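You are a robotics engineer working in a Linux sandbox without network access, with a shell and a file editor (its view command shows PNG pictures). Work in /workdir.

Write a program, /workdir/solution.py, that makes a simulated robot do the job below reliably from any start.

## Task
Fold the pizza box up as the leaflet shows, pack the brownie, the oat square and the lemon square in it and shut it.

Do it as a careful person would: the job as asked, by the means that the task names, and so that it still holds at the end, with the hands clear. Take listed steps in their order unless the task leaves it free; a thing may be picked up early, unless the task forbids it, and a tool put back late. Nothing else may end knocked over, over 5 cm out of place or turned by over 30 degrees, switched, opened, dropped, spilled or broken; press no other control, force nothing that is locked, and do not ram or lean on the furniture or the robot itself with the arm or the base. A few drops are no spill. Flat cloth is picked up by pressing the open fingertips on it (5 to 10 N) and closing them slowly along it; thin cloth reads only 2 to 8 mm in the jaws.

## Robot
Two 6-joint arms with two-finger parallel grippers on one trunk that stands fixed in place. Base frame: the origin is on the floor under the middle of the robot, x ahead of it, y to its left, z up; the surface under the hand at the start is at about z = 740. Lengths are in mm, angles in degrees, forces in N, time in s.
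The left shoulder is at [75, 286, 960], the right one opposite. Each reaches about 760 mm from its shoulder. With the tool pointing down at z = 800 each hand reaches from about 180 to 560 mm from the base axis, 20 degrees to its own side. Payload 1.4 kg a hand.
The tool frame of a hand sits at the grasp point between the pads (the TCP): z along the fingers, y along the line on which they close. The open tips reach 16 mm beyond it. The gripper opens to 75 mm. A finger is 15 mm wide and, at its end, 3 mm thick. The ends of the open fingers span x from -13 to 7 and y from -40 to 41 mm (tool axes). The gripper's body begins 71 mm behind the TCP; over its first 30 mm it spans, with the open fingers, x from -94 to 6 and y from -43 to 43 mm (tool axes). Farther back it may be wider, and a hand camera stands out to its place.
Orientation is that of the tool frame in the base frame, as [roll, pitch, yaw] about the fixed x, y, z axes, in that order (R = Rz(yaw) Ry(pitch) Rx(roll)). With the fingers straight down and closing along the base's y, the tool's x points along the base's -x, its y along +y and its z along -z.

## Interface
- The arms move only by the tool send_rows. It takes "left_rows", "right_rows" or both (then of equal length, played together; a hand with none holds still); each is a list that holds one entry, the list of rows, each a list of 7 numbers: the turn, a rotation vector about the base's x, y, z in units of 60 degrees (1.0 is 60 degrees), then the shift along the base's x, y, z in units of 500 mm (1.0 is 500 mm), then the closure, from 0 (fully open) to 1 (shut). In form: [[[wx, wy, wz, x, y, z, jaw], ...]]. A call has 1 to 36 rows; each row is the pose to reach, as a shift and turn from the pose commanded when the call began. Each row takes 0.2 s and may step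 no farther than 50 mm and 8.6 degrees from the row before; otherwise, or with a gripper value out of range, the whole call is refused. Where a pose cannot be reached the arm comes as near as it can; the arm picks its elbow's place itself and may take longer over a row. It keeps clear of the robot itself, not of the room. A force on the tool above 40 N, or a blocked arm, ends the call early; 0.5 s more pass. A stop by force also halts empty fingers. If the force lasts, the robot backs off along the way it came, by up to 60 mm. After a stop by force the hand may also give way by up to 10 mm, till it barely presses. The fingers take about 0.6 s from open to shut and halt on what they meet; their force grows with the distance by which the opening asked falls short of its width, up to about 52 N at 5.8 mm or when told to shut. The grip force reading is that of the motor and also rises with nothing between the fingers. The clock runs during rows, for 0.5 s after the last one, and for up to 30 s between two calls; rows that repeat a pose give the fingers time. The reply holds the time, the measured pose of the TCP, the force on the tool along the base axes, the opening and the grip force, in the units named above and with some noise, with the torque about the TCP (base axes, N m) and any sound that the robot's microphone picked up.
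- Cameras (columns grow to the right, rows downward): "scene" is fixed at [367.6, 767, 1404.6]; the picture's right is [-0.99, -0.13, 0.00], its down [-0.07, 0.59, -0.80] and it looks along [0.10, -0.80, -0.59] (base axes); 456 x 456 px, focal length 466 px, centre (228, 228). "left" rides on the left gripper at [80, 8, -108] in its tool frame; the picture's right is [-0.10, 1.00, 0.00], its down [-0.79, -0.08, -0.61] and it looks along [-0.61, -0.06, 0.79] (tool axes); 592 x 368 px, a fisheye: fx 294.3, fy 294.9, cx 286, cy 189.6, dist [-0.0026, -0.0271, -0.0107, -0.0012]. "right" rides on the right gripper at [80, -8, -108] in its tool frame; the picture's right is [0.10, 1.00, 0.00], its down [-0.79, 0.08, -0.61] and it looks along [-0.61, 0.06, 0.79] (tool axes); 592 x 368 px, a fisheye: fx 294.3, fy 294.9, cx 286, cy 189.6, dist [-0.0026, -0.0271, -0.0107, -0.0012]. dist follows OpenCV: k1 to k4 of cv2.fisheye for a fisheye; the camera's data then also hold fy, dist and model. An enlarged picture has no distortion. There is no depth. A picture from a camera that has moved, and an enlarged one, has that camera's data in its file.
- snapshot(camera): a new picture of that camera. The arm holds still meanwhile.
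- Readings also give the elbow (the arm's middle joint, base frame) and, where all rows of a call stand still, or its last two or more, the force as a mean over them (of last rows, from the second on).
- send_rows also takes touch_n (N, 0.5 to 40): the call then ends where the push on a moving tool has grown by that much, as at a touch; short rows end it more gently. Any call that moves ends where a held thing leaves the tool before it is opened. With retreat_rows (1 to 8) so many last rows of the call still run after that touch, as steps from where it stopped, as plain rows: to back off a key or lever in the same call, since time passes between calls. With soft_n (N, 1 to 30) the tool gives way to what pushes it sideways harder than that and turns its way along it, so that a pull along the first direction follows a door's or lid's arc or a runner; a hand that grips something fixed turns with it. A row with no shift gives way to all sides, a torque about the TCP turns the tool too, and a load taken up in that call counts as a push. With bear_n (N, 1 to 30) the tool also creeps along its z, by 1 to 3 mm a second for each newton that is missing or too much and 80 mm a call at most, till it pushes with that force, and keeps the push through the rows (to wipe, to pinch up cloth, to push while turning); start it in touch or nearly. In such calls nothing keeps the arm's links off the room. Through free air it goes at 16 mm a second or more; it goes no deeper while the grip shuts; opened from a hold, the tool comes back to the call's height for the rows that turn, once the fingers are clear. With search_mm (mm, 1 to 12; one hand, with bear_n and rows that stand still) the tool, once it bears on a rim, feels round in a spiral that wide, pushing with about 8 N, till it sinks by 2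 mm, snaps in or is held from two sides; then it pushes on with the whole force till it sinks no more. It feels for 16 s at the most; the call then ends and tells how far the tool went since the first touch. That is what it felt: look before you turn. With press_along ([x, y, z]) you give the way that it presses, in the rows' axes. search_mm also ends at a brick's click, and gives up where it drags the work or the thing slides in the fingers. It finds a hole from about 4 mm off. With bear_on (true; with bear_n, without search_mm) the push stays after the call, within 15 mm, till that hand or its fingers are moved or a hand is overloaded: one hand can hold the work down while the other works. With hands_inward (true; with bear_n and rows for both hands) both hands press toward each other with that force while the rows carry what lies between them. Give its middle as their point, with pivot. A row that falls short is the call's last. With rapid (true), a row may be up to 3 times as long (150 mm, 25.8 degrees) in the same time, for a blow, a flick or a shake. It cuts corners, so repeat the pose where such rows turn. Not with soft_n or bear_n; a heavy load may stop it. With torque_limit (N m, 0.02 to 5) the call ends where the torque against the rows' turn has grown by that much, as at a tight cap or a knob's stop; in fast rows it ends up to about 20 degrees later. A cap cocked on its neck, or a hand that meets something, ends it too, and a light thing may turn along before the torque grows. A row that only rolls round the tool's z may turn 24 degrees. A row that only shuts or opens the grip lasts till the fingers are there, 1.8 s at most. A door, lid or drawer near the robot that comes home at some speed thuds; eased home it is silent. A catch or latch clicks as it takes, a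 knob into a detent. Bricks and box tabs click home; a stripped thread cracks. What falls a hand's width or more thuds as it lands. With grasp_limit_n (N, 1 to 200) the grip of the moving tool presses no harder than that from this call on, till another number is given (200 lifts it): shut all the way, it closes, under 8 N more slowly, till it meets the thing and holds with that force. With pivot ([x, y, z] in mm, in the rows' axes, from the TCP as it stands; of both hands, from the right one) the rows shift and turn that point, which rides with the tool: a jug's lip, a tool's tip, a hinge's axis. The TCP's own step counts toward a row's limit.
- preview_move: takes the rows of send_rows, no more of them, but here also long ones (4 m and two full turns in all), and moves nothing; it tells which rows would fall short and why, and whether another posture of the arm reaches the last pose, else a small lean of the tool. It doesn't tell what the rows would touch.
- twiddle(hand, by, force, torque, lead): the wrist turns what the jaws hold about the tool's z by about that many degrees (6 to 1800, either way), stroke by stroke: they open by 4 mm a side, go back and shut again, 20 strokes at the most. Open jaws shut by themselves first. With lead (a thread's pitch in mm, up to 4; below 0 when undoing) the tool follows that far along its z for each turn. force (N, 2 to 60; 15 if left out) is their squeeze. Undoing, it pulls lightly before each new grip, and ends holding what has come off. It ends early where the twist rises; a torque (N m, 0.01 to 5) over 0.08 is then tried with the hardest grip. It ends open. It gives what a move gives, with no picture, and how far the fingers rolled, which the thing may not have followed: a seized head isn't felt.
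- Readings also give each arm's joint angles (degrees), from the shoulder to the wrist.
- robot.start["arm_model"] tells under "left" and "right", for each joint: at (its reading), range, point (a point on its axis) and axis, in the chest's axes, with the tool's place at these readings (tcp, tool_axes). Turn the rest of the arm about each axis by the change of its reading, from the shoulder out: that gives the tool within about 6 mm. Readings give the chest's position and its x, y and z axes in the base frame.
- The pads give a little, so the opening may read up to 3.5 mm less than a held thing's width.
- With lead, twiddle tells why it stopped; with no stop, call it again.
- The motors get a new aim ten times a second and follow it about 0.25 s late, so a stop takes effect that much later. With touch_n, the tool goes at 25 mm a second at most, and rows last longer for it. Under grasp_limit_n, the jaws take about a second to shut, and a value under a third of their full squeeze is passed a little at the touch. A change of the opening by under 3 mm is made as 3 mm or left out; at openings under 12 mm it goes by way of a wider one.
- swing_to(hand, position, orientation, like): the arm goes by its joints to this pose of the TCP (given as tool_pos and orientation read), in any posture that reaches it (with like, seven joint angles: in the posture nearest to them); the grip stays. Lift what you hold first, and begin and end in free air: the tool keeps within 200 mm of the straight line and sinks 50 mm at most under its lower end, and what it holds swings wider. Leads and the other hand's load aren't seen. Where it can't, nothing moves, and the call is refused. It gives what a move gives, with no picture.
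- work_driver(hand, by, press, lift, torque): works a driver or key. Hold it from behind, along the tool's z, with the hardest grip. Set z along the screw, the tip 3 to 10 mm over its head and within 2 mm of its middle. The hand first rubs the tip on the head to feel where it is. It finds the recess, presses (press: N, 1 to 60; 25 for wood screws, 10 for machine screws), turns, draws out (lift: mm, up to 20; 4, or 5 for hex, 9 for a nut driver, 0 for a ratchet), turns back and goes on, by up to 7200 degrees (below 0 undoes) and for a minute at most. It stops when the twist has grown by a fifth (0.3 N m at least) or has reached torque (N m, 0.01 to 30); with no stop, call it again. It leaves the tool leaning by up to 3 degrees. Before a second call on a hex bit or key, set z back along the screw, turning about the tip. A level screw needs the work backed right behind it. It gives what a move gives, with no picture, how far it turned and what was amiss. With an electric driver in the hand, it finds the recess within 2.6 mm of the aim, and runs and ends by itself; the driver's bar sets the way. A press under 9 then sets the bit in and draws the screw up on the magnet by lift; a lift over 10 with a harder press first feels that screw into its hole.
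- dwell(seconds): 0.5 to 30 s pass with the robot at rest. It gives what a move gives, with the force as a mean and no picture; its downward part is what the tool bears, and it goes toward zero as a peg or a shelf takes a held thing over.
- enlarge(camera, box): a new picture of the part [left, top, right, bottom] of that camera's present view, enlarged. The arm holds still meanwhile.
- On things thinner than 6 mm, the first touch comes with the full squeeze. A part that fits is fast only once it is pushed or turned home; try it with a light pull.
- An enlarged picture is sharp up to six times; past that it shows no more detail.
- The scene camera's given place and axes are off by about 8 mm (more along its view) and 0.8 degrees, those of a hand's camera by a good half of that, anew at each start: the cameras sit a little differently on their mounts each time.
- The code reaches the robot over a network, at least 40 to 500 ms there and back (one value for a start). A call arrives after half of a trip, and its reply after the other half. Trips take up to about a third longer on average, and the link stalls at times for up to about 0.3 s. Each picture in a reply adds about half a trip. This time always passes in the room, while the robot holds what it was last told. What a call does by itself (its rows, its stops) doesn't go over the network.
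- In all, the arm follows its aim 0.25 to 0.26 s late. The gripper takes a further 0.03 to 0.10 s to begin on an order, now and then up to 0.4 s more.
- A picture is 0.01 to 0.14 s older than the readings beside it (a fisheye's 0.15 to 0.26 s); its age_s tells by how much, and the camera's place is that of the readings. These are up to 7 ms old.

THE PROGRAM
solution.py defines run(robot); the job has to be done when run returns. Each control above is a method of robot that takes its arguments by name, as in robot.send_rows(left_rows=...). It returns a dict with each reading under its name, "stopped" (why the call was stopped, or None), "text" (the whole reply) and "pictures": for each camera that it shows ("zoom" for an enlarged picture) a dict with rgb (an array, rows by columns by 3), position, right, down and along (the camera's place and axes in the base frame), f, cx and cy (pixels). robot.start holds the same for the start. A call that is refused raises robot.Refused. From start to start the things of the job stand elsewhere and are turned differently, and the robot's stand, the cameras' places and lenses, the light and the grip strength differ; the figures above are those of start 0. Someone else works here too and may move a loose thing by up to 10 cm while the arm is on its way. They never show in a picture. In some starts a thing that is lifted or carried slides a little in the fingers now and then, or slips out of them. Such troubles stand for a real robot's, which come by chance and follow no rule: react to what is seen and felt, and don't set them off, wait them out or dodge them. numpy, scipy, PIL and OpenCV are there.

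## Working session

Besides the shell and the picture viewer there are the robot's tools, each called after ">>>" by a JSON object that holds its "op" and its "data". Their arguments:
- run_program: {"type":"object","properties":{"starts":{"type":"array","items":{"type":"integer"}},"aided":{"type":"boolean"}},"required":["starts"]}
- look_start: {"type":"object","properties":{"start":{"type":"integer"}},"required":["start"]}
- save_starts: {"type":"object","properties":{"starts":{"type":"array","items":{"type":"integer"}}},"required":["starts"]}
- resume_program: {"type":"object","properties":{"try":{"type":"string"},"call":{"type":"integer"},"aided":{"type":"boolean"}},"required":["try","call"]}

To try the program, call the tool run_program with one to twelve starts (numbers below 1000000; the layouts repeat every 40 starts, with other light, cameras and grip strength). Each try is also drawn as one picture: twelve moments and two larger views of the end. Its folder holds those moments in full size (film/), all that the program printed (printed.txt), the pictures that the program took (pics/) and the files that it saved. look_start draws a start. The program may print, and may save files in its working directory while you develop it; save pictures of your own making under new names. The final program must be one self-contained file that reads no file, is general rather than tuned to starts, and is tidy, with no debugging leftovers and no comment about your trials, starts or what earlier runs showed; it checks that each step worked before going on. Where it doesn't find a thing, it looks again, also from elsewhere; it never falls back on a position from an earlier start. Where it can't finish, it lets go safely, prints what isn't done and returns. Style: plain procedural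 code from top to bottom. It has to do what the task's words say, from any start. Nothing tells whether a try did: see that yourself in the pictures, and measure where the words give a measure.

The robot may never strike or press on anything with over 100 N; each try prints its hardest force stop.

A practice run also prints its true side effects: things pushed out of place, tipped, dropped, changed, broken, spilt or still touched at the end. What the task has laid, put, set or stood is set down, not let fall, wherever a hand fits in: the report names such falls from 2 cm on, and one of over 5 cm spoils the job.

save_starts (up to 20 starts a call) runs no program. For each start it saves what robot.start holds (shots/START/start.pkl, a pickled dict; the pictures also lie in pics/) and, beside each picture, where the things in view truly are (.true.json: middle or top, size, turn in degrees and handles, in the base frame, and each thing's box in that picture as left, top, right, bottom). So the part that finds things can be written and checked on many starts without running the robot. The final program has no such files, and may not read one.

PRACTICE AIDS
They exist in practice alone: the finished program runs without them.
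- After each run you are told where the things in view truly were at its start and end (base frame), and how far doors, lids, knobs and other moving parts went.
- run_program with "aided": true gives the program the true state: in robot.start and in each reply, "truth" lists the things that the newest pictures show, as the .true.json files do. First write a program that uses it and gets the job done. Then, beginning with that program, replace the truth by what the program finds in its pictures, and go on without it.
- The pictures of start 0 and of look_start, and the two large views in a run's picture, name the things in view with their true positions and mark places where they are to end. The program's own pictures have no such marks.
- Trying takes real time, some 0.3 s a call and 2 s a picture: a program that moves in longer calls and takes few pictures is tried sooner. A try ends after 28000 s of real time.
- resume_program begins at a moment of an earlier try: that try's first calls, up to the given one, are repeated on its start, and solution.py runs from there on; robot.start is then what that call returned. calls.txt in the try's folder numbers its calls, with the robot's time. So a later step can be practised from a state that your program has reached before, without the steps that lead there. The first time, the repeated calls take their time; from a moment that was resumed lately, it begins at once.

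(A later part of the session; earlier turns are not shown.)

```bash
cd /workdir; cat src/d_look.py; cat src/g_run.py; cat tmp/main.py
```

```text
# ---------------------------------------------------------------- looking round

LEANS = np.array([turn(UP, a) @ turn(Y_AXIS, lean) @ turn(UP, spin - a) @ DOWN for lean in (0, 15, 28, 40, 50)
                  for a in (range(0, 360, 30) if lean else [0]) for spin in range(0, 360, 30)])
GAZE = np.array([-0.37, 0, 0.929])  # in the tool frame: the middle of what the camera sees past the fingers
GRID = np.dstack([*(np.mgrid[:MAP_SHAPE[0], :MAP_SHAPE[1]] * CELL + MAP_CORNER[:, None, None]), np.full(MAP_SHAPE, TABLE)])


def snapshot(hand):
    return view_of(hand, call('snapshot', camera=hand)['pictures'][hand])


def viewpoints(hand, target, distance, points):
    """Safe poses that aim the camera at a target: joint angles, the camera's direction from there and which points it sees."""
    lens, (c, C) = S['cameras'][hand]
    eye = target - distance * LEANS @ GAZE
    Q, margin = backward(hand, eye - LEANS @ c, LEANS)
    R, eye, Q = LEANS[margin > 5], eye[margin > 5], Q[margin > 5]
    B = balls(hand, Q, 75)
    safe = np.min([room(B), off_card(B), off_body(hand, aimed_balls(hand, Q, 75)), apart(B, arm_now(OTHER[hand])) - 12], 0) > 18
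    R, eye, Q = R[safe], eye[safe, None], Q[safe]
    U = project(lens, (eye, R @ C), points)
    across, row = abs(U[..., 0] - 286), U[..., 1]
    free = (row < 145) | ((across < 55) & (row < 265)) | (across > row - 60)
    return Q, -R @ GAZE, in_picture(U) & free & ~behind_chest(eye, points)


def go_and_see(hand, q):
    p, R = forward(hand, q)
    travel(hand, pose(p + R @ TIP, R, 75), wait=2)
    return snapshot(hand)


def rim_points(names):
    frames = panel_frames(S['angles'])
    return from_box(np.vstack([np.c_[RIMS[name][::2, :2], 0 * RIMS[name][::2, 0]] @ frames[name][0].T + frames[name][1]
                               for name in names]))


def slanted(slant, bearings=range(0, 360, 30)):
    """Directions so far off the upright."""
    return turn(UP, bearings) @ [sind(slant), 0, cosd(slant)]


def off_by(directions, wanted):
    return np.degrees(np.arccos(np.minimum(directions @ np.transpose(wanted), 1))).min(1)


def look(choices=(), directions=(UP,)):
    """Find the box anew, best from one of these directions in its frame; from elsewhere too, if the picture is not clear."""
    names, tried = descendants([name for options in choices for name in options[0]]) or ['floor'], []
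    hand = min(HANDS, key=lambda hand: norm(fingertips(hand) - S['place'][0]))
    for n in range(8):
        hand = OTHER[hand] if n in (2, 4, 6) else hand
        attempt(park, OTHER[hand])
        wanted = rim_points(names)
        points, target = np.vstack([wanted, rim_points(PANELS)]), (wanted.min(0) + wanted.max(0)) / 2
        Q, origins, seen = (np.concatenate(part) for part in zip(
            *[viewpoints(hand, target, distance + 25 * n, points) for distance in (250, 310)]))
        if not len(Q):
            continue
        score = (seen[:, :len(wanted)].mean(1) + 0.6 * seen[:, len(wanted):].mean(1)
                 - 0.014 * off_by(origins @ S['place'][1], directions) - 0.12 * abs(Q - S[hand]['aim']).max(1)
                 - sum(norm(Q - q) < 0.6 for q in tried))
        tried.append(Q[score.argmax()])
        try:
            quality, place, angles = locate(go_and_see(hand, tried[-1]), choices)
        except Setback:
            recover()
            continue
        if quality > 0.5:
            moved = norm(place[0] - S['place'][0]) > 45
            S['place'], S['angles'] = place, angles
            if not moved:
                return
    raise Unfinished('the box cannot be seen')


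def glance(hand):
    """Check from where the hand is that the box still lies where it did. An alarm is raised once for each place."""
    place, _, agreeing, quality = fit(snapshot(hand), S['place'], S['angles'], PANELS, reaches=(6, 3, 2.5), shift=2)
    if quality < 0.25 and len(agreeing['U']) / max(quality, 1e-3) > 70 and norm(S['place'][0] - S['alarm']) > 7:
        S['alarm'] = S['place'][0]
        raise Setback('the box has moved')
    if quality > 0.5:
        S['place'] = placed(*spot_of(place))


def approach(hand, waypoint):
    travel(hand, on_box([waypoint])[0], wait=1)
    glance(hand)


def distances(taken):
    return cv2.distanceTransform((~taken).astype('u1'), cv2.DIST_L2, 5) * CELL


def under_box(margin):
    return cKDTree(from_box(card_points(S['angles']))[:, :2]).query(
        GRID[..., :2], distance_upper_bound=margin)[0] < margin


def map_table(views):
    """Map the table's front edge and what stands on it: low to the right of the box, higher to the left and behind."""
    seen, green, P = np.zeros(MAP_SHAPE), np.zeros(MAP_SHAPE), GRID.reshape(-1, 3)
    for view in views:
        eye = camera(view)
        U = project(view['lens'], eye, P)
        visible = in_picture(U) & (norm(P - eye[0]) < 750)
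        visible[visible] = ~behind_arms(view['arms'], eye[0], P[visible])
        seen += visible.reshape(MAP_SHAPE)
        green += (visible & (sample(view['table'], U) > 0.7)).reshape(MAP_SHAPE)
    green = cv2.morphologyEx((green > 0.3 * seen).astype('u1'), cv2.MORPH_OPEN, np.ones((4, 4))) > 0
    x, y = GRID[..., 0], GRID[..., 1] - S['place'][0][1]
    columns = green.any(0) & (abs(y[0]) < 420)
    S['edge'] = np.percentile(x[green.argmax(0), 0][columns], 30) - CELL / 2
    taken = ~green & ~under_box(11) & (x > S['edge'] + 25)
    taken = cv2.morphologyEx(taken.astype('u1'), cv2.MORPH_OPEN, np.ones((4, 4))) > 0
    S['things'] = [(distances(taken), 772), (distances(taken & (y > 0)), 845),
                   (distances(taken & (y > 60) & (x > S['edge'] + 390)), 940), (distances(taken & (x > S['edge'] + 520)), 1000)]


def survey_poses(hand, dice):
    """Poses, as unlike each other as can be, from which the camera sees much of the flat blank."""
    points, options = rim_points(PANELS), []
    for _ in range(8):
        target = from_box([dice.uniform(-60, 60) - 25 * SIGN[hand], dice.uniform(-70, 230), 0])
        Q, origins, seen = viewpoints(hand, target, dice.uniform(230, 330), points)
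        options.append(Q[(seen.mean(1) > 0.5) & (off_by(origins, [UP]) < 48)])
    options, chosen, route = np.vstack(options), [S[hand]['aim']], [S[hand]['aim']]
    for _ in range(10):
        chosen.append(options[norm((options[:, None] - chosen) * [2, 2, 2, 1, 1.3, 0.8]).min(1).argmax()])
    chosen = chosen[1:]
    while chosen:
        route.append(chosen.pop(int(abs(np.array(chosen) - route[-1]).max(1).argmin())))
    return route[1:]


def match_blank(view, far, slack):
    place = search([view], S['place'], S['angles'], PANELS, far, 0.4 * far) if far else S['place']
    _, _, view['edges'], view['quality'] = fit(view, place, S['angles'], PANELS, slack=slack, reaches=(20, 12, 7, 4, 2.5))


def survey():
    """Find the flat blank, calibrate both arms on pictures of it and map the table."""
    pictures = S['robot'].start['pictures']
    S['balance'] = {hand: table_colour(pictures[hand]) for hand in HANDS}
    views = [view_of(hand, pictures[hand]) for hand in HANDS]
    S['cameras'] = {view['hand']: (view['lens'], view['mount']) for view in views}
    dice = np.random.default_rng(0)
    for _ in range(3):
        S['place'] = search(views[-4:], S['place'], S['angles'], PANELS, 200, 60)
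        unknown = ~under_box(45)
        S['things'] = [(distances(unknown & (GRID[..., 1] < S['place'][0][1])), 790),
                       (distances(unknown & (GRID[..., 1] > S['place'][0][1])), 850),
                       (distances(unknown & (GRID[..., 0] > np.where(GRID[..., 1] > S['place'][0][1], 520, 660))), 1000)]
        views = []
        for hand in HANDS:
            attempt(park, OTHER[hand])
            for q in survey_poses(hand, dice):
                attempt(lambda: views.append(go_and_see(hand, q)))
        attempt(lambda: views.append(go_and_see('right', backward('right', np.array([370, -200, 985]), DOWN)[0])))
        for far, slack in ((54, 20), (0, 5)):
            for view in views:
                match_blank(view, far, slack)
            good = [view for view in views if view['quality'] > 0.55]
            S['place'], S['errors'] = calibrate(good)
        sound = [view['hand'] for view in good if np.std(misfit(
            view, camera(view), S['place'], panel_frames({}), view['edges'])) < 2.5]
        if min(sound.count(hand) for hand in HANDS) >= 8:
            for hand in HANDS:
                S[hand]['aim'] = true_joints(hand)
            map_table(views)
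            return
        S['errors'] = {hand: ERRORS for hand in HANDS}
    raise Unfinished('the flat box cannot be found')


# ---------------------------------------------------------------- the job

def station(x, nearest, farthest=1000, sideways=(60, 150), yaw=-90):
    """A good place for the box: about x ahead of the robot, and within these distances of the table's edge."""
    return np.clip(x, S['edge'] + nearest, S['edge'] + farthest), np.clip(S['place'][0][1], *sideways), yaw


def fold_sides():
    for name in SIDE.values():
        fold_flap(name + ' side', station(400, 140, 235))


def fold_ears():
    for sy, sx in product(SIDE, SIDE):
        fold_ear(sx, sy, station(400, 140, 240, (70, 130), -99))


def fold_front_wall():
    fold_front(station(400, 140, sideways=(100, 150)))


def fold_lid_flaps():
    for name in ('lid flap', 'right lid wing', 'left lid wing'):
        fold_flap(name, station(255, -20, sideways=(130, 250)))


STEPS = [('finding the box', survey), ('folding the sides up', fold_sides), ('folding the ears in', fold_ears),
         ('locking the front wall', fold_front_wall), ("creasing the lid's wings and flap", fold_lid_flaps),
         ('raising the back wall and the lid', lambda: raise_lid(station(365, 100))),
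         ('packing the cakes', lambda: pack_cakes(station(365, 100))),
         ('shutting the lid', lambda: shut_lid(station(365, 150)))]


def run(robot):
    S.update(robot=robot, reply=robot.start, errors={hand: ERRORS for hand in HANDS}, things=[], clicks=0, margin=6,
             angles={name: 0 for name in PANELS}, place=placed(360, 130, -90), alarm=0)
    for hand in HANDS:
        take_over(hand, 75)
    for n, (_, step) in enumerate(STEPS):
        try:
            step()
        except Unfinished as reason:
            print('Stopped because %s. Not done: %s.' % (reason, ', '.join(name for name, _ in STEPS[n:])))
            break
    recover()
    for hand in HANDS:
        attempt(park, hand)
LAST=7;TMAX=2200;GOON=(3,);FIX=False
```

```bash
cd /workdir; cat src/e_fold.py
```

```text
# ---------------------------------------------------------------- shifting the box and holding it down

def on_table(points):
    """How far behind the table's front edge these points of the box are."""
    return from_box(points)[..., 0].min() - S['edge']


def slide(places, low):
    """Poses in the box frame of a hand that slides the box through these places."""
    return [pose(to_box(c + R @ low['p']), S['place'][1].T @ R @ low['R'], low['w'], F=low['F']) for c, R in places]


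def raised_sides():
    return [s for s, name in SIDE.items() if S['angles'][name + ' side'] > 50]


def drag_grips():
    """Ways to take hold of the box, each with its drawback: by a side wall, or by pressing on it while it is flat."""
    grips = []
    for s, y, tilt, spin in product(raised_sides(), (0, -30, 30), (0, 15, -15, 30, -30), (90, 270)):
        angle = S['angles'][SIDE[s] + ' side']
        grips.append((abs(tilt) / 5 + abs(y) / 15, pose([s * (76.5 + 27 * cosd(angle)), y, 1.5 + 27 * sind(angle)],
                      turn(Y_AXIS, s * (90 - angle)) @ leaning(tilt, 0, spin), 0, F=-2 * UP)))
    return grips or [(abs(pitch) / 5 + abs(y - 70) / 15, pose([0, y, 3], turn(UP, spin) @ turn(Y_AXIS, pitch) @ DOWN, 66, F=-12 * UP))
                     for y, pitch, spin in product((20, 70, 170), (0, 20, -20), range(0, 360, 30))]


def drag(target):
    """Slide the box to a place, or part of the way there."""
    here = spot_of(S['place'])
    for part in (1, 0.5, 0.25):
        stops, plans = [placed(*(here + (target - here) * t)) for t in np.linspace(0, part, 4)], []
        for hand, (drawback, grip) in product(HANDS, drag_grips()):
            way = slide(stops, grip)
            above = [shifted(k, -55 * k['R'][:, 2], F=0 * UP, w=max(k['w'], 30)) for k in (way[0], way[-1])]
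            score = min(merit(hand, way + above)[0], on_table([k['p'] for k in way]) - 0.4 * grip['w'], 30)
            if score > 0:
                score = min(score, merit(hand, [above[0], way[0]], [SIDE[s] + ' side' for s in raised_sides()])[0])
            plans.append((score - drawback, hand, way, above))
        score, hand, way, above = best_of(plans)
        if score > 5:
            break
    if score < -5:
        raise Setback('the box cannot be dragged')
    first, last, wide = way[0], way[-1], above[0]['w']
    pull = np.zeros(3) if raised_sides() else 5 * (last['p'] - first['p']) / max(norm(last['p'] - first['p']), 8)
    park(OTHER[hand])
    approach(hand, above[0])
    work(hand, [shifted(first, -10 * first['R'][:, 2], F=0 * UP, w=wide), dict(first, F=0 * UP, w=wide), dict(first, n=5)],
         grasp_limit_n=200)
    if raised_sides() and not 1 < opening(hand) < 7:
        raise Setback('the side wall is not in the jaws')
    work(hand, [dict(k, F=k['F'] + pull) for k in way], step=10, swing=2)
    work(hand, [dict(last, n=2), dict(last, F=0 * UP, w=wide, n=4), above[1]])
    S['place'] = stops[-1]


def free_places(ideal):
    """Where the box is, and where it can be slid without touching anything, nearest to the ideal place first."""
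    here, P = spot_of(S['place']), card_points(S['angles'])[::4]
    turns = np.arange(-24, 25, 12) + ideal[2] if raised_sides() else here[2:]
    spots = np.array(list(product(np.arange(-60, 91, 15) + ideal[0], np.arange(-120, 121, 15) + ideal[1], turns)))
    spots = np.vstack([here, spots[np.abs(spots - here).max(1) > 8]])
    gaps = []
    for t in np.linspace(0, 1, 6):
        at = here + t * (spots - here)
        Q = P[:, :2] @ inverse(turn(UP, at[:, 2]))[:, :2, :2] + at[:, None, :2]
        gaps.append(np.min([Q[..., 0] - 136] + [on_map(distances, Q) + 99 * (TABLE + P[:, 2] > top + 8)
                                                for distances, top in S['things']], (0, 2)))
    free = (np.min(gaps, 0) >= min(gaps[0][0] - 2, 8)) & (gaps[-1] >= 14)
    free[0] = gaps[0][0] > 2 or not free.any()
    cost = norm((spots - ideal) * [1, 0.5, 2.2]) * (np.arange(len(spots)) > 0) - (np.arange(len(spots)) == 0)
    return spots[free][cost[free].argsort()]


def arrange(ideal, planner, *arguments):
    """Plan a step, after sliding the box to a place that suits it, if need be."""
    for enough in (13, 8, 6, 4, 2, None):
        place, plans = S['place'], []
        for spot in free_places(np.array(ideal, float))[:60] if enough else [spot_of(place)]:
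            S['place'] = placed(*spot)
            here = norm(spot - spot_of(place)) < 1
            plan = planner(*arguments)
            plans.append((plan[0] + 4 * here, here, spot, plan))
            if plan[0] > (enough or 0 if here else 17 - len(plans) / 5):
                break
        S['place'] = place
        _, here, spot, plan = best_of(plans)
        if plan[0] < (enough or 0) - 5 and len(plans) > 1:
            here, spot = False, plans[1][2]
        if here and plan[0] > -3:
            return plan[1:]
        if here:
            break
        attempt(drag, spot)
        look()
    raise Unfinished('the arms do not reach the box')


def holds(hand, spots, press, turns=LEANS):
    """Ways to press on the box with shut fingers at one of the spots: score, spot, turn and balls."""
    turns, spots = np.tile(turns, (len(spots), 1, 1)), np.repeat(spots, len(turns), 0)
    c, R = from_box(spots), S['place'][1] @ turns
    Q, margin = backward(hand, c - R @ TIP, R)
    usable = (margin > 6) & ((c[:, 0] > S['edge'] + 15) | (press == 0))
    spots, turns, c, Q, margin = (v[usable] for v in (spots, turns, c, Q, margin))
    B, aimed = balls(hand, Q, 0), aimed_balls(hand, Q, 0, overshoot(hand, Q, c, -press * UP))
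    score = np.min([(margin - 3) * 3, room(B) * 2, off_body(hand, aimed) * 2], 0)
    for lift in (0, 25, 50):
        score[score > 10] = np.minimum(score[score > 10], 3 * off_card(B[score > 10] + lift * UP))
    return [v[score > 10] for v in (score, spots, turns, B, aimed)]


def best_hold(options, other):
    """The hold that keeps best clear of the other arm."""
    score, spots, turns, B, aimed = options
    if other is None or not len(score):
        return -99, None
    gap = np.minimum(apart(B, other), apart(aimed, other)) - 15
    total = np.minimum(np.minimum(score, gap), 36) + 0.02 * (np.minimum(score, 60) + np.minimum(gap, 60))
    return total.max(), pose(spots[total.argmax()], turns[total.argmax()], 0)


def hold_down(hand, hold, press):
    park(OTHER[hand])
    approach(hand, shifted(hold, 65 * UP))
    work(hand, [shifted(hold, 10 * UP), hold, dict(hold, F=-press * UP)], grasp_limit_n=20)


def range_of(name, low, high):
    return [{name: angle} for angle in range(low, high + 1, 2)]


# ---------------------------------------------------------------- sides, wings and the lid's flap

# Each of them: the middle of its crease, its length, the least and the best angle for it to rest at, and its last fold.
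FLAPS = {'left side': ((-76.5, 0), 45.4, 85, 87.5, 168), 'right side': ((76.5, 0), 45.4, 85, 87.5, 168),
         'left lid wing': ((-72, 215), 37.8, 48, 57, 115), 'right lid wing': ((72, 215), 37.8, 48, 57, 115),
         'lid flap': ((0, 280.4), 38.1, 89, 103, 173)}


def flap_grip(name, side, pitch, shift):
    """How a hand stands astride a flap: `side` tells which finger is the inner one."""
    inward = -np.array([*PANELS[name][2], 0.0])
    R = np.array([np.cross(inward * side, -UP), inward * side, -UP]).T @ turn(Y_AXIS, pitch)
    return dict(crease=np.array([*FLAPS[name][0], 1.5]) + shift * np.cross(UP, inward), inward=inward,
                length=FLAPS[name][1], side=side, R=R, heel=-4 * np.sign(pitch), soft='lid' in name)


def astride(g, a, z, tilt, span, w, press=0, along=0, finger=1, n=0):
    """The inner fingertip (finger -1: the outer) a inside the crease and z over it; a tilt lifts the outer one."""
    return pose(g['crease'] + a * g['inward'] + z * UP, turn(np.cross(UP, g['inward']), tilt) @ g['R'], w,
                (g['heel'], finger * g['side'] * (span / 2 + 1), 14), along * g['inward'] - press * UP, n)


def ratchet(hand, g, start, slope, squeeze):
    """With one finger on the crease, take the flap's edge on the other and tilt it up, a little more each time."""
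    L, wide = g['length'], g['length'] + 13
    steepest = max(tilt for tilt in (48, 51, 54, 57) if tilt < 50 or merit(hand, [astride(g, 8, 1.5, tilt, L, L, 17)])[0] > 0)
    tilts = (30, 45, 48, steepest)[sum(start > angle for angle in (12, 20, 30)):3 + g['soft']]
    both = astride(g, 6 - wide / 2, 0, -3.4, wide, wide, 18, finger=0)
    approach(hand, astride(g, 7, 60, 6, wide, wide))
    work(hand, [astride(g, 7, 12, -3.4, wide, wide), dict(both, F=0 * UP, n=2), both], wait=1, grasp_limit_n=20)
    felt = rotvec(S['place'][1].T @ forward(hand, true_joints(hand))[1] @ both['R'].T) @ np.cross(UP, g['inward'])
    level = np.clip(np.degrees(felt), -4, 4) - slope
    work(hand, [astride(g, 7, 1.5, level, wide, wide, 17, 2, n=2), astride(g, 1 + 6 * (start > 30), 1.5, level, L, L - 1, 17, 1, n=4)], wait=1)
    for tilt in tilts:
        a = 3 if tilt < 50 else 8
        work(hand, [astride(g, a - 1, 1.5, level, L, 0, 17, 2)], wait=5,
             grasp_limit_n=squeeze * (6.5 if g['soft'] and start < 3 and tilt < 40 else 10))
        span = opening(hand)
        work(hand, [astride(g, a, 1.5, tilt, span, 0, 17, 2 * (tilt < 40))], swing=5)
        slipped = opening(hand) < max(span - 9, 0.6 * L)
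        work(hand, [astride(g, a, 1.5, tilt, wide, wide, 17, n=3)])
        if slipped or tilt == tilts[-1]:
            break
        work(hand, [astride(g, 3 + 5 * (tilt > 46), 1.5, level, wide, wide, 17)])
    work(hand, [astride(g, a, 1.5, tilt - 10, wide, wide, 5), astride(g, 15, 10, 10, wide, wide),
                astride(g, 25, 20, 2, 75, 75, n=3), astride(g, 25, 60, 2, 75, 75)])


def stroke_way(g, start, end, top=42, press=17):
    """Fold a raised flap over with the outer finger while the inner one holds the box down.

    The ways: lifting the flap's edge on the pad, folding it on once the edge can slide there, and going back.
    """
    L = g['length']
    a = min(68 - L * cosd(start), L + 11)

    def point(angle, r):
        return np.array([-r * cosd(angle) - 1.5 * sind(angle), r * sind(angle) - 1.5 * cosd(angle)])

    def polar(v):
        return norm(v), np.degrees(np.arctan2(v[1], -v[0]))

    last = min(end, 90 + top)
    (d0, e0), (d1, e1) = polar(point(start, L) - [a, 1.5]), polar(point(last, L) - [a, 1.5])
    first_depth, last_depth = d0 * sind(e0 - 2), max(8, d1 * sind(e1 - top))
    lift, fold = [astride(g, a, 55, 2, 75, 75), astride(g, a, 10, 2, 75, 75), astride(g, a, 1.5, 2, 75, 75, n=2),
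                  astride(g, a, 1.5, 2, 75, 75, press)], []
    for t in np.linspace(0, 1, int((last - start) / 6) + 1):
        angle, depth = start + t * (last - start), first_depth + t * (last_depth - first_depth)
        d, e = polar(point(angle, L) - [a, 1.5])
        w, tilt = np.sqrt(d * d - depth * depth) - 1, min(top, e - np.degrees(np.arcsin(depth / d)))
        (lift if angle - tilt < 64 else fold).append(astride(g, a, 1.5, tilt, w, w, press, 3))
    for i, angle in enumerate(np.linspace(last, end, int((end - last) / 4) + 1)[1:]):
        tip = point(angle, L - last_depth)
        d, e = polar(tip - [a, 3])
        w, tilt = d - 2, min(top, e)
        fold.append(astride(g, *tip, tilt, w, w, min(22, press + (angle - last) / 1.5), 7 * (180 - angle) / 45, -1, 1 if i else 3))
    back = [astride(g, a, 1.5, b, v, v, 12, n=1) for b, v in np.linspace([tilt, w], [top, 75], 7)]
    return lift, fold, ([astride(g, a, 1.5, tilt, w, w, 12)] + back[1:]
                        + [astride(g, a, 1.5, top, 75, 75), astride(g, a, 45, top - 10, 75, 75)])


def stroke(hand, g, start, end, dwell=0):
    lift, fold, back = stroke_way(g, start, end)
    approach(hand, lift[0])
    work(hand, lift[1:], swing=5, grasp_limit_n=8 if g['soft'] else 11)
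    work(hand, fold, wait=1 + int(5 * dwell), swing=3, grasp_limit_n=30)
    work(hand, back)


def plan_flap(name):
    plans, (L, _, _, end) = [(-99,)], FLAPS[name][1:]
    for pitch, shift, side in product((0, 12, -12, 24, -24), (0, -14, 14, -27, 27), (1, -1)):
        oddity = abs(pitch) / 3 + abs(shift) / 9
        if 24 - oddity > best_of(plans)[0]:
            g = flap_grip(name, side, pitch, shift)
            lift, fold, back = stroke_way(g, 70, end)
            way = [astride(g, 7, 60, 6, L + 13, L + 13), astride(g, 7, 1.5, -5, L + 13, L + 13, 17),
                   astride(g, 5, 1.5, 48 + 2 * g['soft'], L, L, 17)] + (lift + fold)[::-4] + back[-3::2]
            for hand in HANDS:
                score = min(merit(hand, way, descendants([name]))[0], on_table([k['p'] for k in way]) - 15, 24)
                plans.append((score - oddity, hand, g))
    return best_of(plans)


def fold_flap(name, ideal):
    """Fold a flap beyond its angle, in stages, until it springs back to that angle. A fold that is held sets further."""
    (least, best, end), grips = FLAPS[name][2:], cycle([(3.8, 1), (3.2, 0.8), (4.6, 1), (3.8, 0.6), (5.2, 1.4)])
    for n in range(14):
        hand, g = arrange(ideal, plan_flap, name)
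        start = S['angles'][name]
        park(OTHER[hand])
        if start < (30 if not g['soft'] else 47 if n % 3 else 41):
            attempt(ratchet, hand, g, start, *next(grips))
        elif start < 66 and end > 140:
            attempt(stroke, hand, g, start, 115 if start < 50 else 140)
        else:
            end += 2 * attempt(stroke, hand, g, start, min(end, 175), np.clip((best - max(start + 1.5, 84)) / 0.7, 0, 10))
        over = np.clip(min(start + 22, best) + 22, 55, 122)
        look([range_of(name, -4, 110)], [cosd(over) * np.array([*PANELS[name][2], 0]) + sind(over) * UP])
        if S['angles'][name] > least - max(n - 6, 0):
            return
    raise Unfinished('the %s does not stay folded' % name)


# ---------------------------------------------------------------- the ears

def ear_name(sx, sy):
    return SIDE[sx] + (' front ear' if sy < 0 else ' back ear')


def push_way(sx, twist, slant):
    """Push a front ear square with the shut fingers, which turn along by `twist`; and the way back.

    The tips lead, low down and rising, so that the side wall is not pushed over and the ear's corner clears the creases.
    """
    lean, start = cosd(S['angles'][SIDE[sx] + ' side']), min(S['angles'][ear_name(sx, -1)], 0) - 22

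    def at(e, up=0, push=1):
        out, ahead = np.array([-sx * sind(e), -cosd(e), 0]), np.array([-sx * cosd(e), sind(e), 0])
        spin = np.clip(e, min(twist, 45), twist)
        R = turn(np.cross(ahead, UP), 12 + slant * max(sind(e - spin), 0)) @ leaning(0, 0, 90 - sx * spin)
        hinge = np.array([sx * (76.5 + 15 * lean), -78.25, np.interp(e, [0, 30, 105], [11, 14, 27]) + 42 * lean * max(sind(e), 0)])
        return pose(hinge + 44 * out - np.interp(e - spin, [-50, 0, 30, 60], [9, 5, 8, 13]) * ahead + up * UP, R, 0,
                    F=push * np.interp(e, [0, 20, 100], [0, 1, 2.6]) * ahead)

    return [at(start, 55), at(start)] + [at(e) for e in np.arange(100, start, -9)[::-1]] + [
        at(80, 0, 0), at(55, 0, 0), at(30, 0, 0), at(30, 50, 0)]


def ear_way(sx, sy, start, pitch, end):
    """Sweep an ear round with the inner finger and pinch it against its side wall; and how to let it go."""
    def at(e, up=0):
        z = np.interp(e, [25, 100, 140], [13, 26, 23])
        edge = 7 + (43 - z) * np.tan(np.radians(pitch)) if sy > 0 else 6 + (41 - z) * np.tan(np.radians(41 - pitch))
        lean = cosd(S['angles'][SIDE[sx] + ' side']) * np.interp(e, [98, 124], [1, -0.2])
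        r, wall = np.interp(e, [20, 70, 110, 150], [43, 37, 37, 43]), 76.5 + 30 * lean
        inner = wall - r * sind(e) + 1.5 * cosd(e) + 5 * np.clip(3 * cosd(e), 0, 1)
        w = max(wall + 1.5 + np.interp(e, [98, 124], [18, 0]) - inner, 13)
        push = np.interp(e, [start + 16, start + 50, 110, 135], [0, 2, 2.5, 0]) * np.array([-sx * cosd(e), -sy * sind(e), 0])
        y = 78.25 + r * cosd(e) + 1.5 * sind(e) + edge
        return pose([sx * (inner + w / 2), sy * y, z + r * lean * max(sind(e), 0) + up],
                    leaning(pitch, sx * np.interp(e, [25, 75], [12, 0]), 90), w, F=push)

    start = min(start - 16 - 8 * (start < 16), 55)
    sweep = [at(start, 52), at(start)] + [at(e) for e in np.arange(end, start, -8)[::-1]]
    outer, side = sweep[-1]['p'] + [6.5 * sx, 0, 0], np.sign(sx * sweep[-1]['R'][0, 1])
    return sweep, [pose(outer + [sx * out, 0, up], leaning(pitch, sx * (w - 13) / 5, 90), w, (0, side * w / 2, 14), n=n)
                   for w, out, up, n in [(w, 0, 0, 1) for w in range(20, 64, 7)] + [(68, 2, 0, 2), (68, 2, 45, 0)]]


def plan_ear(sx, sy):
    spots = [(-sx * x, -sy * y, 3) for x, y in product((0, 20, 38), (45, 68) if sy < 0 else (45, 108))]
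    start, plans = S['angles'][ear_name(sx, sy)], [(-99,)]
    pushes = [(push_way(sx, twist, slant), (80 - twist) / 12 + (12 - slant) / 5)
              for twist, slant in product((80, 60, 45, 32), (12, 0))] if sy < 0 and start < 35 else []
    for hand in HANDS:
        own = [(*merit(hand, sweep[::2] + release[-2:]), pitch) for pitch in (0, 10, 20)
               for sweep, release in [ear_way(sx, sy, 40 if pushes else start, pitch, 166)]]
        if best_of(own)[0] > max(best_of(plans)[0], 0):
            options, first = holds(OTHER[hand], spots, 22), [(99, [], [])]
            if pushes:
                first = [(min(score, 36) - oddity, B, way) for way, oddity in pushes for score, B in [merit(hand, way[::3])]]
            ease, before, push = best_of(first)
            for score, B, pitch in own:
                if min(ease, score) > 0:
                    clear, hold = best_hold(options, np.array([*before, *B]))
                    plans.append((min(min(score, 36) - (pitch / 10 if sy > 0 else (20 - pitch) / 8), clear, ease),
                                  hand, push, pitch, hold))
    return best_of(plans)


def sweep_ear(sx, sy, end, hand, push, pitch, hold):
    hold_down(OTHER[hand], hold, 22)
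    sweep, release = ear_way(sx, sy, 40 if push else S['angles'][ear_name(sx, sy)], pitch, end)
    approach(hand, (push + sweep)[0])
    if push:
        work(hand, push[1:-4])
        work(hand, push[-4:])
    work(hand, sweep[not push:-5], grasp_limit_n=200)
    work(hand, sweep[-5:], wait=1)
    work(hand, release)
    park(hand)
    lift_off(OTHER[hand])


def fold_ear(sx, sy, ideal):
    name = ear_name(sx, sy)
    for end in (166, 168, 170, 172, 172):
        attempt(sweep_ear, sx, sy, end, *arrange(ideal, plan_ear, sx, sy))
        look([range_of(name, -20, 110), range_of(SIDE[sx] + ' side', 60, 94), range_of(name, -20, 110)])
        if S['angles'][name] > 82:
            return
    raise Unfinished('the %s does not stay folded' % name)


# ---------------------------------------------------------------- the front wall

FRONT = [{'front wall': a, 'wall top': min(share * b, 52), 'inner wall': b - min(share * b, 52)}
         for a in range(0, 67, 3) for b in range(0, 131, 5) for share in (0.4, 0.9)[:1 + (b > 20)] if b < 3 * a - 30 or b < 6]
FRONT.append({name: LATCHED[name] for name in FRONT[0]})


def tip_way(sx, lean, cam, angle=45):
    """Clamp a side wall, tip the tray onto its front strip, so that the table bends that, and set it down."""
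    R = leaning(-lean, 0, 90 * cam)
    grip, hinge = np.array([78 * sx, -15, 20]), np.array([0, -81.6, 0])

    def at(a, press):
        return pose(hinge + turn(X_AXIS, a) @ (grip - hinge), turn(X_AXIS, a) @ R, 0, F=-press * UP)

    up = [at(a, 4) for a in np.linspace(0, angle, 7)[1:]]
    return ([pose(grip + 65 * UP, R, 45), pose(grip, R, 45), pose(grip, R, 0, n=5)], up,
            up[-2::-1] + [at(0, 0), pose(grip, R, 35, n=3), pose(grip + 65 * UP, R, 35)])


def plan_tip():
    plans = []
    for hand, sx, lean, cam in product(HANDS, SIDE, (5, 12, 18), (1, -1)):
        ways = tip_way(sx, lean, cam)
        score = min(merit(hand, ways[0] + ways[1])[0], on_table([0, -115, 0]), 30)
        plans.append((score - abs(lean - 15) / 5 - 4 * (cam < 0), hand, ways))
    return best_of(plans)


def tip_tray(hand, ways):
    park(OTHER[hand])
    approach(hand, ways[0][0])
    work(hand, ways[0][1:], grasp_limit_n=200)
    if not 1 < opening(hand) < 6:
        raise Setback('the side wall is not in the jaws')
    work(hand, ways[1], swing=4)
    work(hand, ways[2], swing=4)


def strip_point(front, top, r):
    """(y, z) on the outer face of the inner wall, r from its crease, with the front wall and the top folded so far."""
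    def along(a):
        return np.array([-cosd(a), sind(a)])

    return [-81.6, 1.5] + 47 * along(front) + 6.7 * along(front + top / 2) + r * along(front + top) + 1.5 * along(front + top - 90)


def roll_way(pitch, x, tilt):
    """For the right hand: raise the front strip, push it up and over the ears, and fold the inner wall down."""
    R, front = leaning(0, pitch), S['angles']['front wall']
    top = S['angles']['wall top'] + S['angles']['inner wall']

    def at(y, z, w, finger, F=(0, 0), n=0, tilt=0):
        return pose([x, y, z], turn(X_AXIS, tilt) @ R, w, (4, -finger * w / 2, 14), (0, *F), n)

    def against(a, b):
        return strip_point(a, b, 46) - [0, 14] if a + b < 90 else strip_point(a, b, 32)

    rise = []
    if front < 32:
        y, z = against(front, top)
        rise = [at(y - 12, z + 55, 70, -1), at(y - 12, max(z, 4), 70, -1), at(y, max(z, 4), 70, -1, (2.5, 0))]
        for a in np.linspace(front, 86, 9)[1:]:
            rise.append(at(*against(a, top + 0.35 * (a - front)), np.interp(a, [25, 60], [70, 45]), -1,
                           (np.interp(a, [20, 90], [3, 3.5]), np.interp(a, [20, 70], [1.5, 0]))))
        rise += [at(*against(65, 18), 45, -1), at(*against(42, 6), 45, -1), at(*against(42, 6) + [0, 55], 45, -1)]
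        front, top = 42, 6
    if front + top < 128:
        last = max(top, 34)
        over = [at(*against(front, top) + [-14, 55], 4, 1, n=4), at(*against(front, top) + [-14, 0], 4, 1)]
        over += [at(*against(front + t * (81 - front), top + t * (last - top)) - [5, 0], w, 1, (f, 0))
                 for t, w, f in ((0.27, 8, 1), (0.54, 24, 2), (0.79, 40, 2.5), (1, 56, 3))]
        over += [at(*strip_point(80, b, 32) - [4 * cosd(b), 0], 62, 1, np.array([cosd(b), -sind(b)]) * (2.5 + b / 18))
                 for b in np.linspace(last, 98, 6)[1:]]
    else:
        y, z = strip_point(front, 0, -13)
        over = [at(y - 14, z + 70, 70, -1, tilt=tilt), at(y - 14, z, 70, -1, tilt=tilt)]
        over += [at(*strip_point(a, 0, -13), 66, -1, ((a - front) / 7, 0), tilt=tilt) for a in np.linspace(front, 88, 4)]
        over += [at(-84, 42, 46, -1, (5, 0), tilt=tilt - 5), at(-84, 42, 46, -1, (4, 0), tilt=14)]
    down = [at(*strip_point(np.interp(b, [100, 148], [80 if front + top < 128 else 90, 90]), b, 32), min(w, over[-1]['w']),
               1, (-g, -f), 2) for b, w, g, f in
            ((110, 62, 2, 8), (124, 56, 3, 8), (136, 42, 2, 8), (148, 30, 0, 7), (160, 21, 0, 5), (172, 14, 0, 4), (180, 8, 0, 3))]
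    return rise, over, down


def plan_roll():
    plans = [(-99,)]
    for s, hand in SIDE.items():
        own = []
        for pitch, x, tilt in product((10, 22, 35), (10, 35), (35, 24) if sum(map(S['angles'].get, FRONT[0])) >= 128 else [35]):
            ways = [sided(s, way) for way in roll_way(pitch, x, tilt)]
            own.append((*merit(hand, sum(ways, [])), ways, (35 - pitch) / 10 + (35 - x) / 20 + (35 - tilt) / 3))
        if best_of(own)[0] > best_of(plans)[0]:
            floor = holds(OTHER[hand], [(x * s, y, 3) for x in (-35, -20, 0, 20) for y in (10, 30, 50)], 20)
            wall = holds(OTHER[hand], [(-48 * s, -75.5, 66)], 30, LEANS[(abs(LEANS[:, 0, 1]) > 0.8) & (LEANS[:, 2, 2] < -0.85)])
            for score, B, ways, oddity in own:
                if score > 0:
                    (clear, hold), (free, seat) = best_hold(floor, B[-18::2]), best_hold(wall, B[-1:])
                    plans.append((min(score, clear, free + 4, 30) - oddity, hand, ways, hold, seat))
    return best_of(plans)


def roll_over(hand, ways, hold, seat):
    """Roll the inner wall over the ears, pinch the double wall and press it down till its tabs click home."""
    holder, (rise, over, down) = OTHER[hand], ways
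    hold_down(holder, hold, 20)
    approach(hand, (rise + over)[0])
    work(hand, (rise + over)[1:], grasp_limit_n=200)
    work(hand, down)
    work(hand, [dict(down[-1], w=0, n=6)], grasp_limit_n=8)
    lift_off(holder)
    if not 7 < opening(hand) < 14:
        raise Setback('the inner wall is not down')
    travel(holder, on_box([shifted(seat, 30 * UP)])[0])
    seat = shifted(seat, -14 * UP)
    with suppress(Setback):
        work(holder, [seat] + [dict(seat, F=-press * UP, n=3) for press in (8, 15, 21, 27)], wait=3)
    lift_off(holder, 50)
    park(holder)
    lift_off(hand, w=35)


def fold_front(ideal):
    clicks, seated = S['clicks'], 0
    for _ in range(7):
        if S['angles']['front wall'] < 9:
            attempt(tip_tray, *arrange(ideal, plan_tip))
        else:
            seated += attempt(roll_over, *arrange(ideal, plan_roll))
        if S['clicks'] >= clicks + 2:
            S['angles'].update(LATCHED)
            return look()
        look([FRONT], slanted(32, (0, 180)))
        if seated > 1 and S['angles']['inner wall'] == LATCHED['inner wall']:
            return
    raise Unfinished('the front wall does not lock')
```

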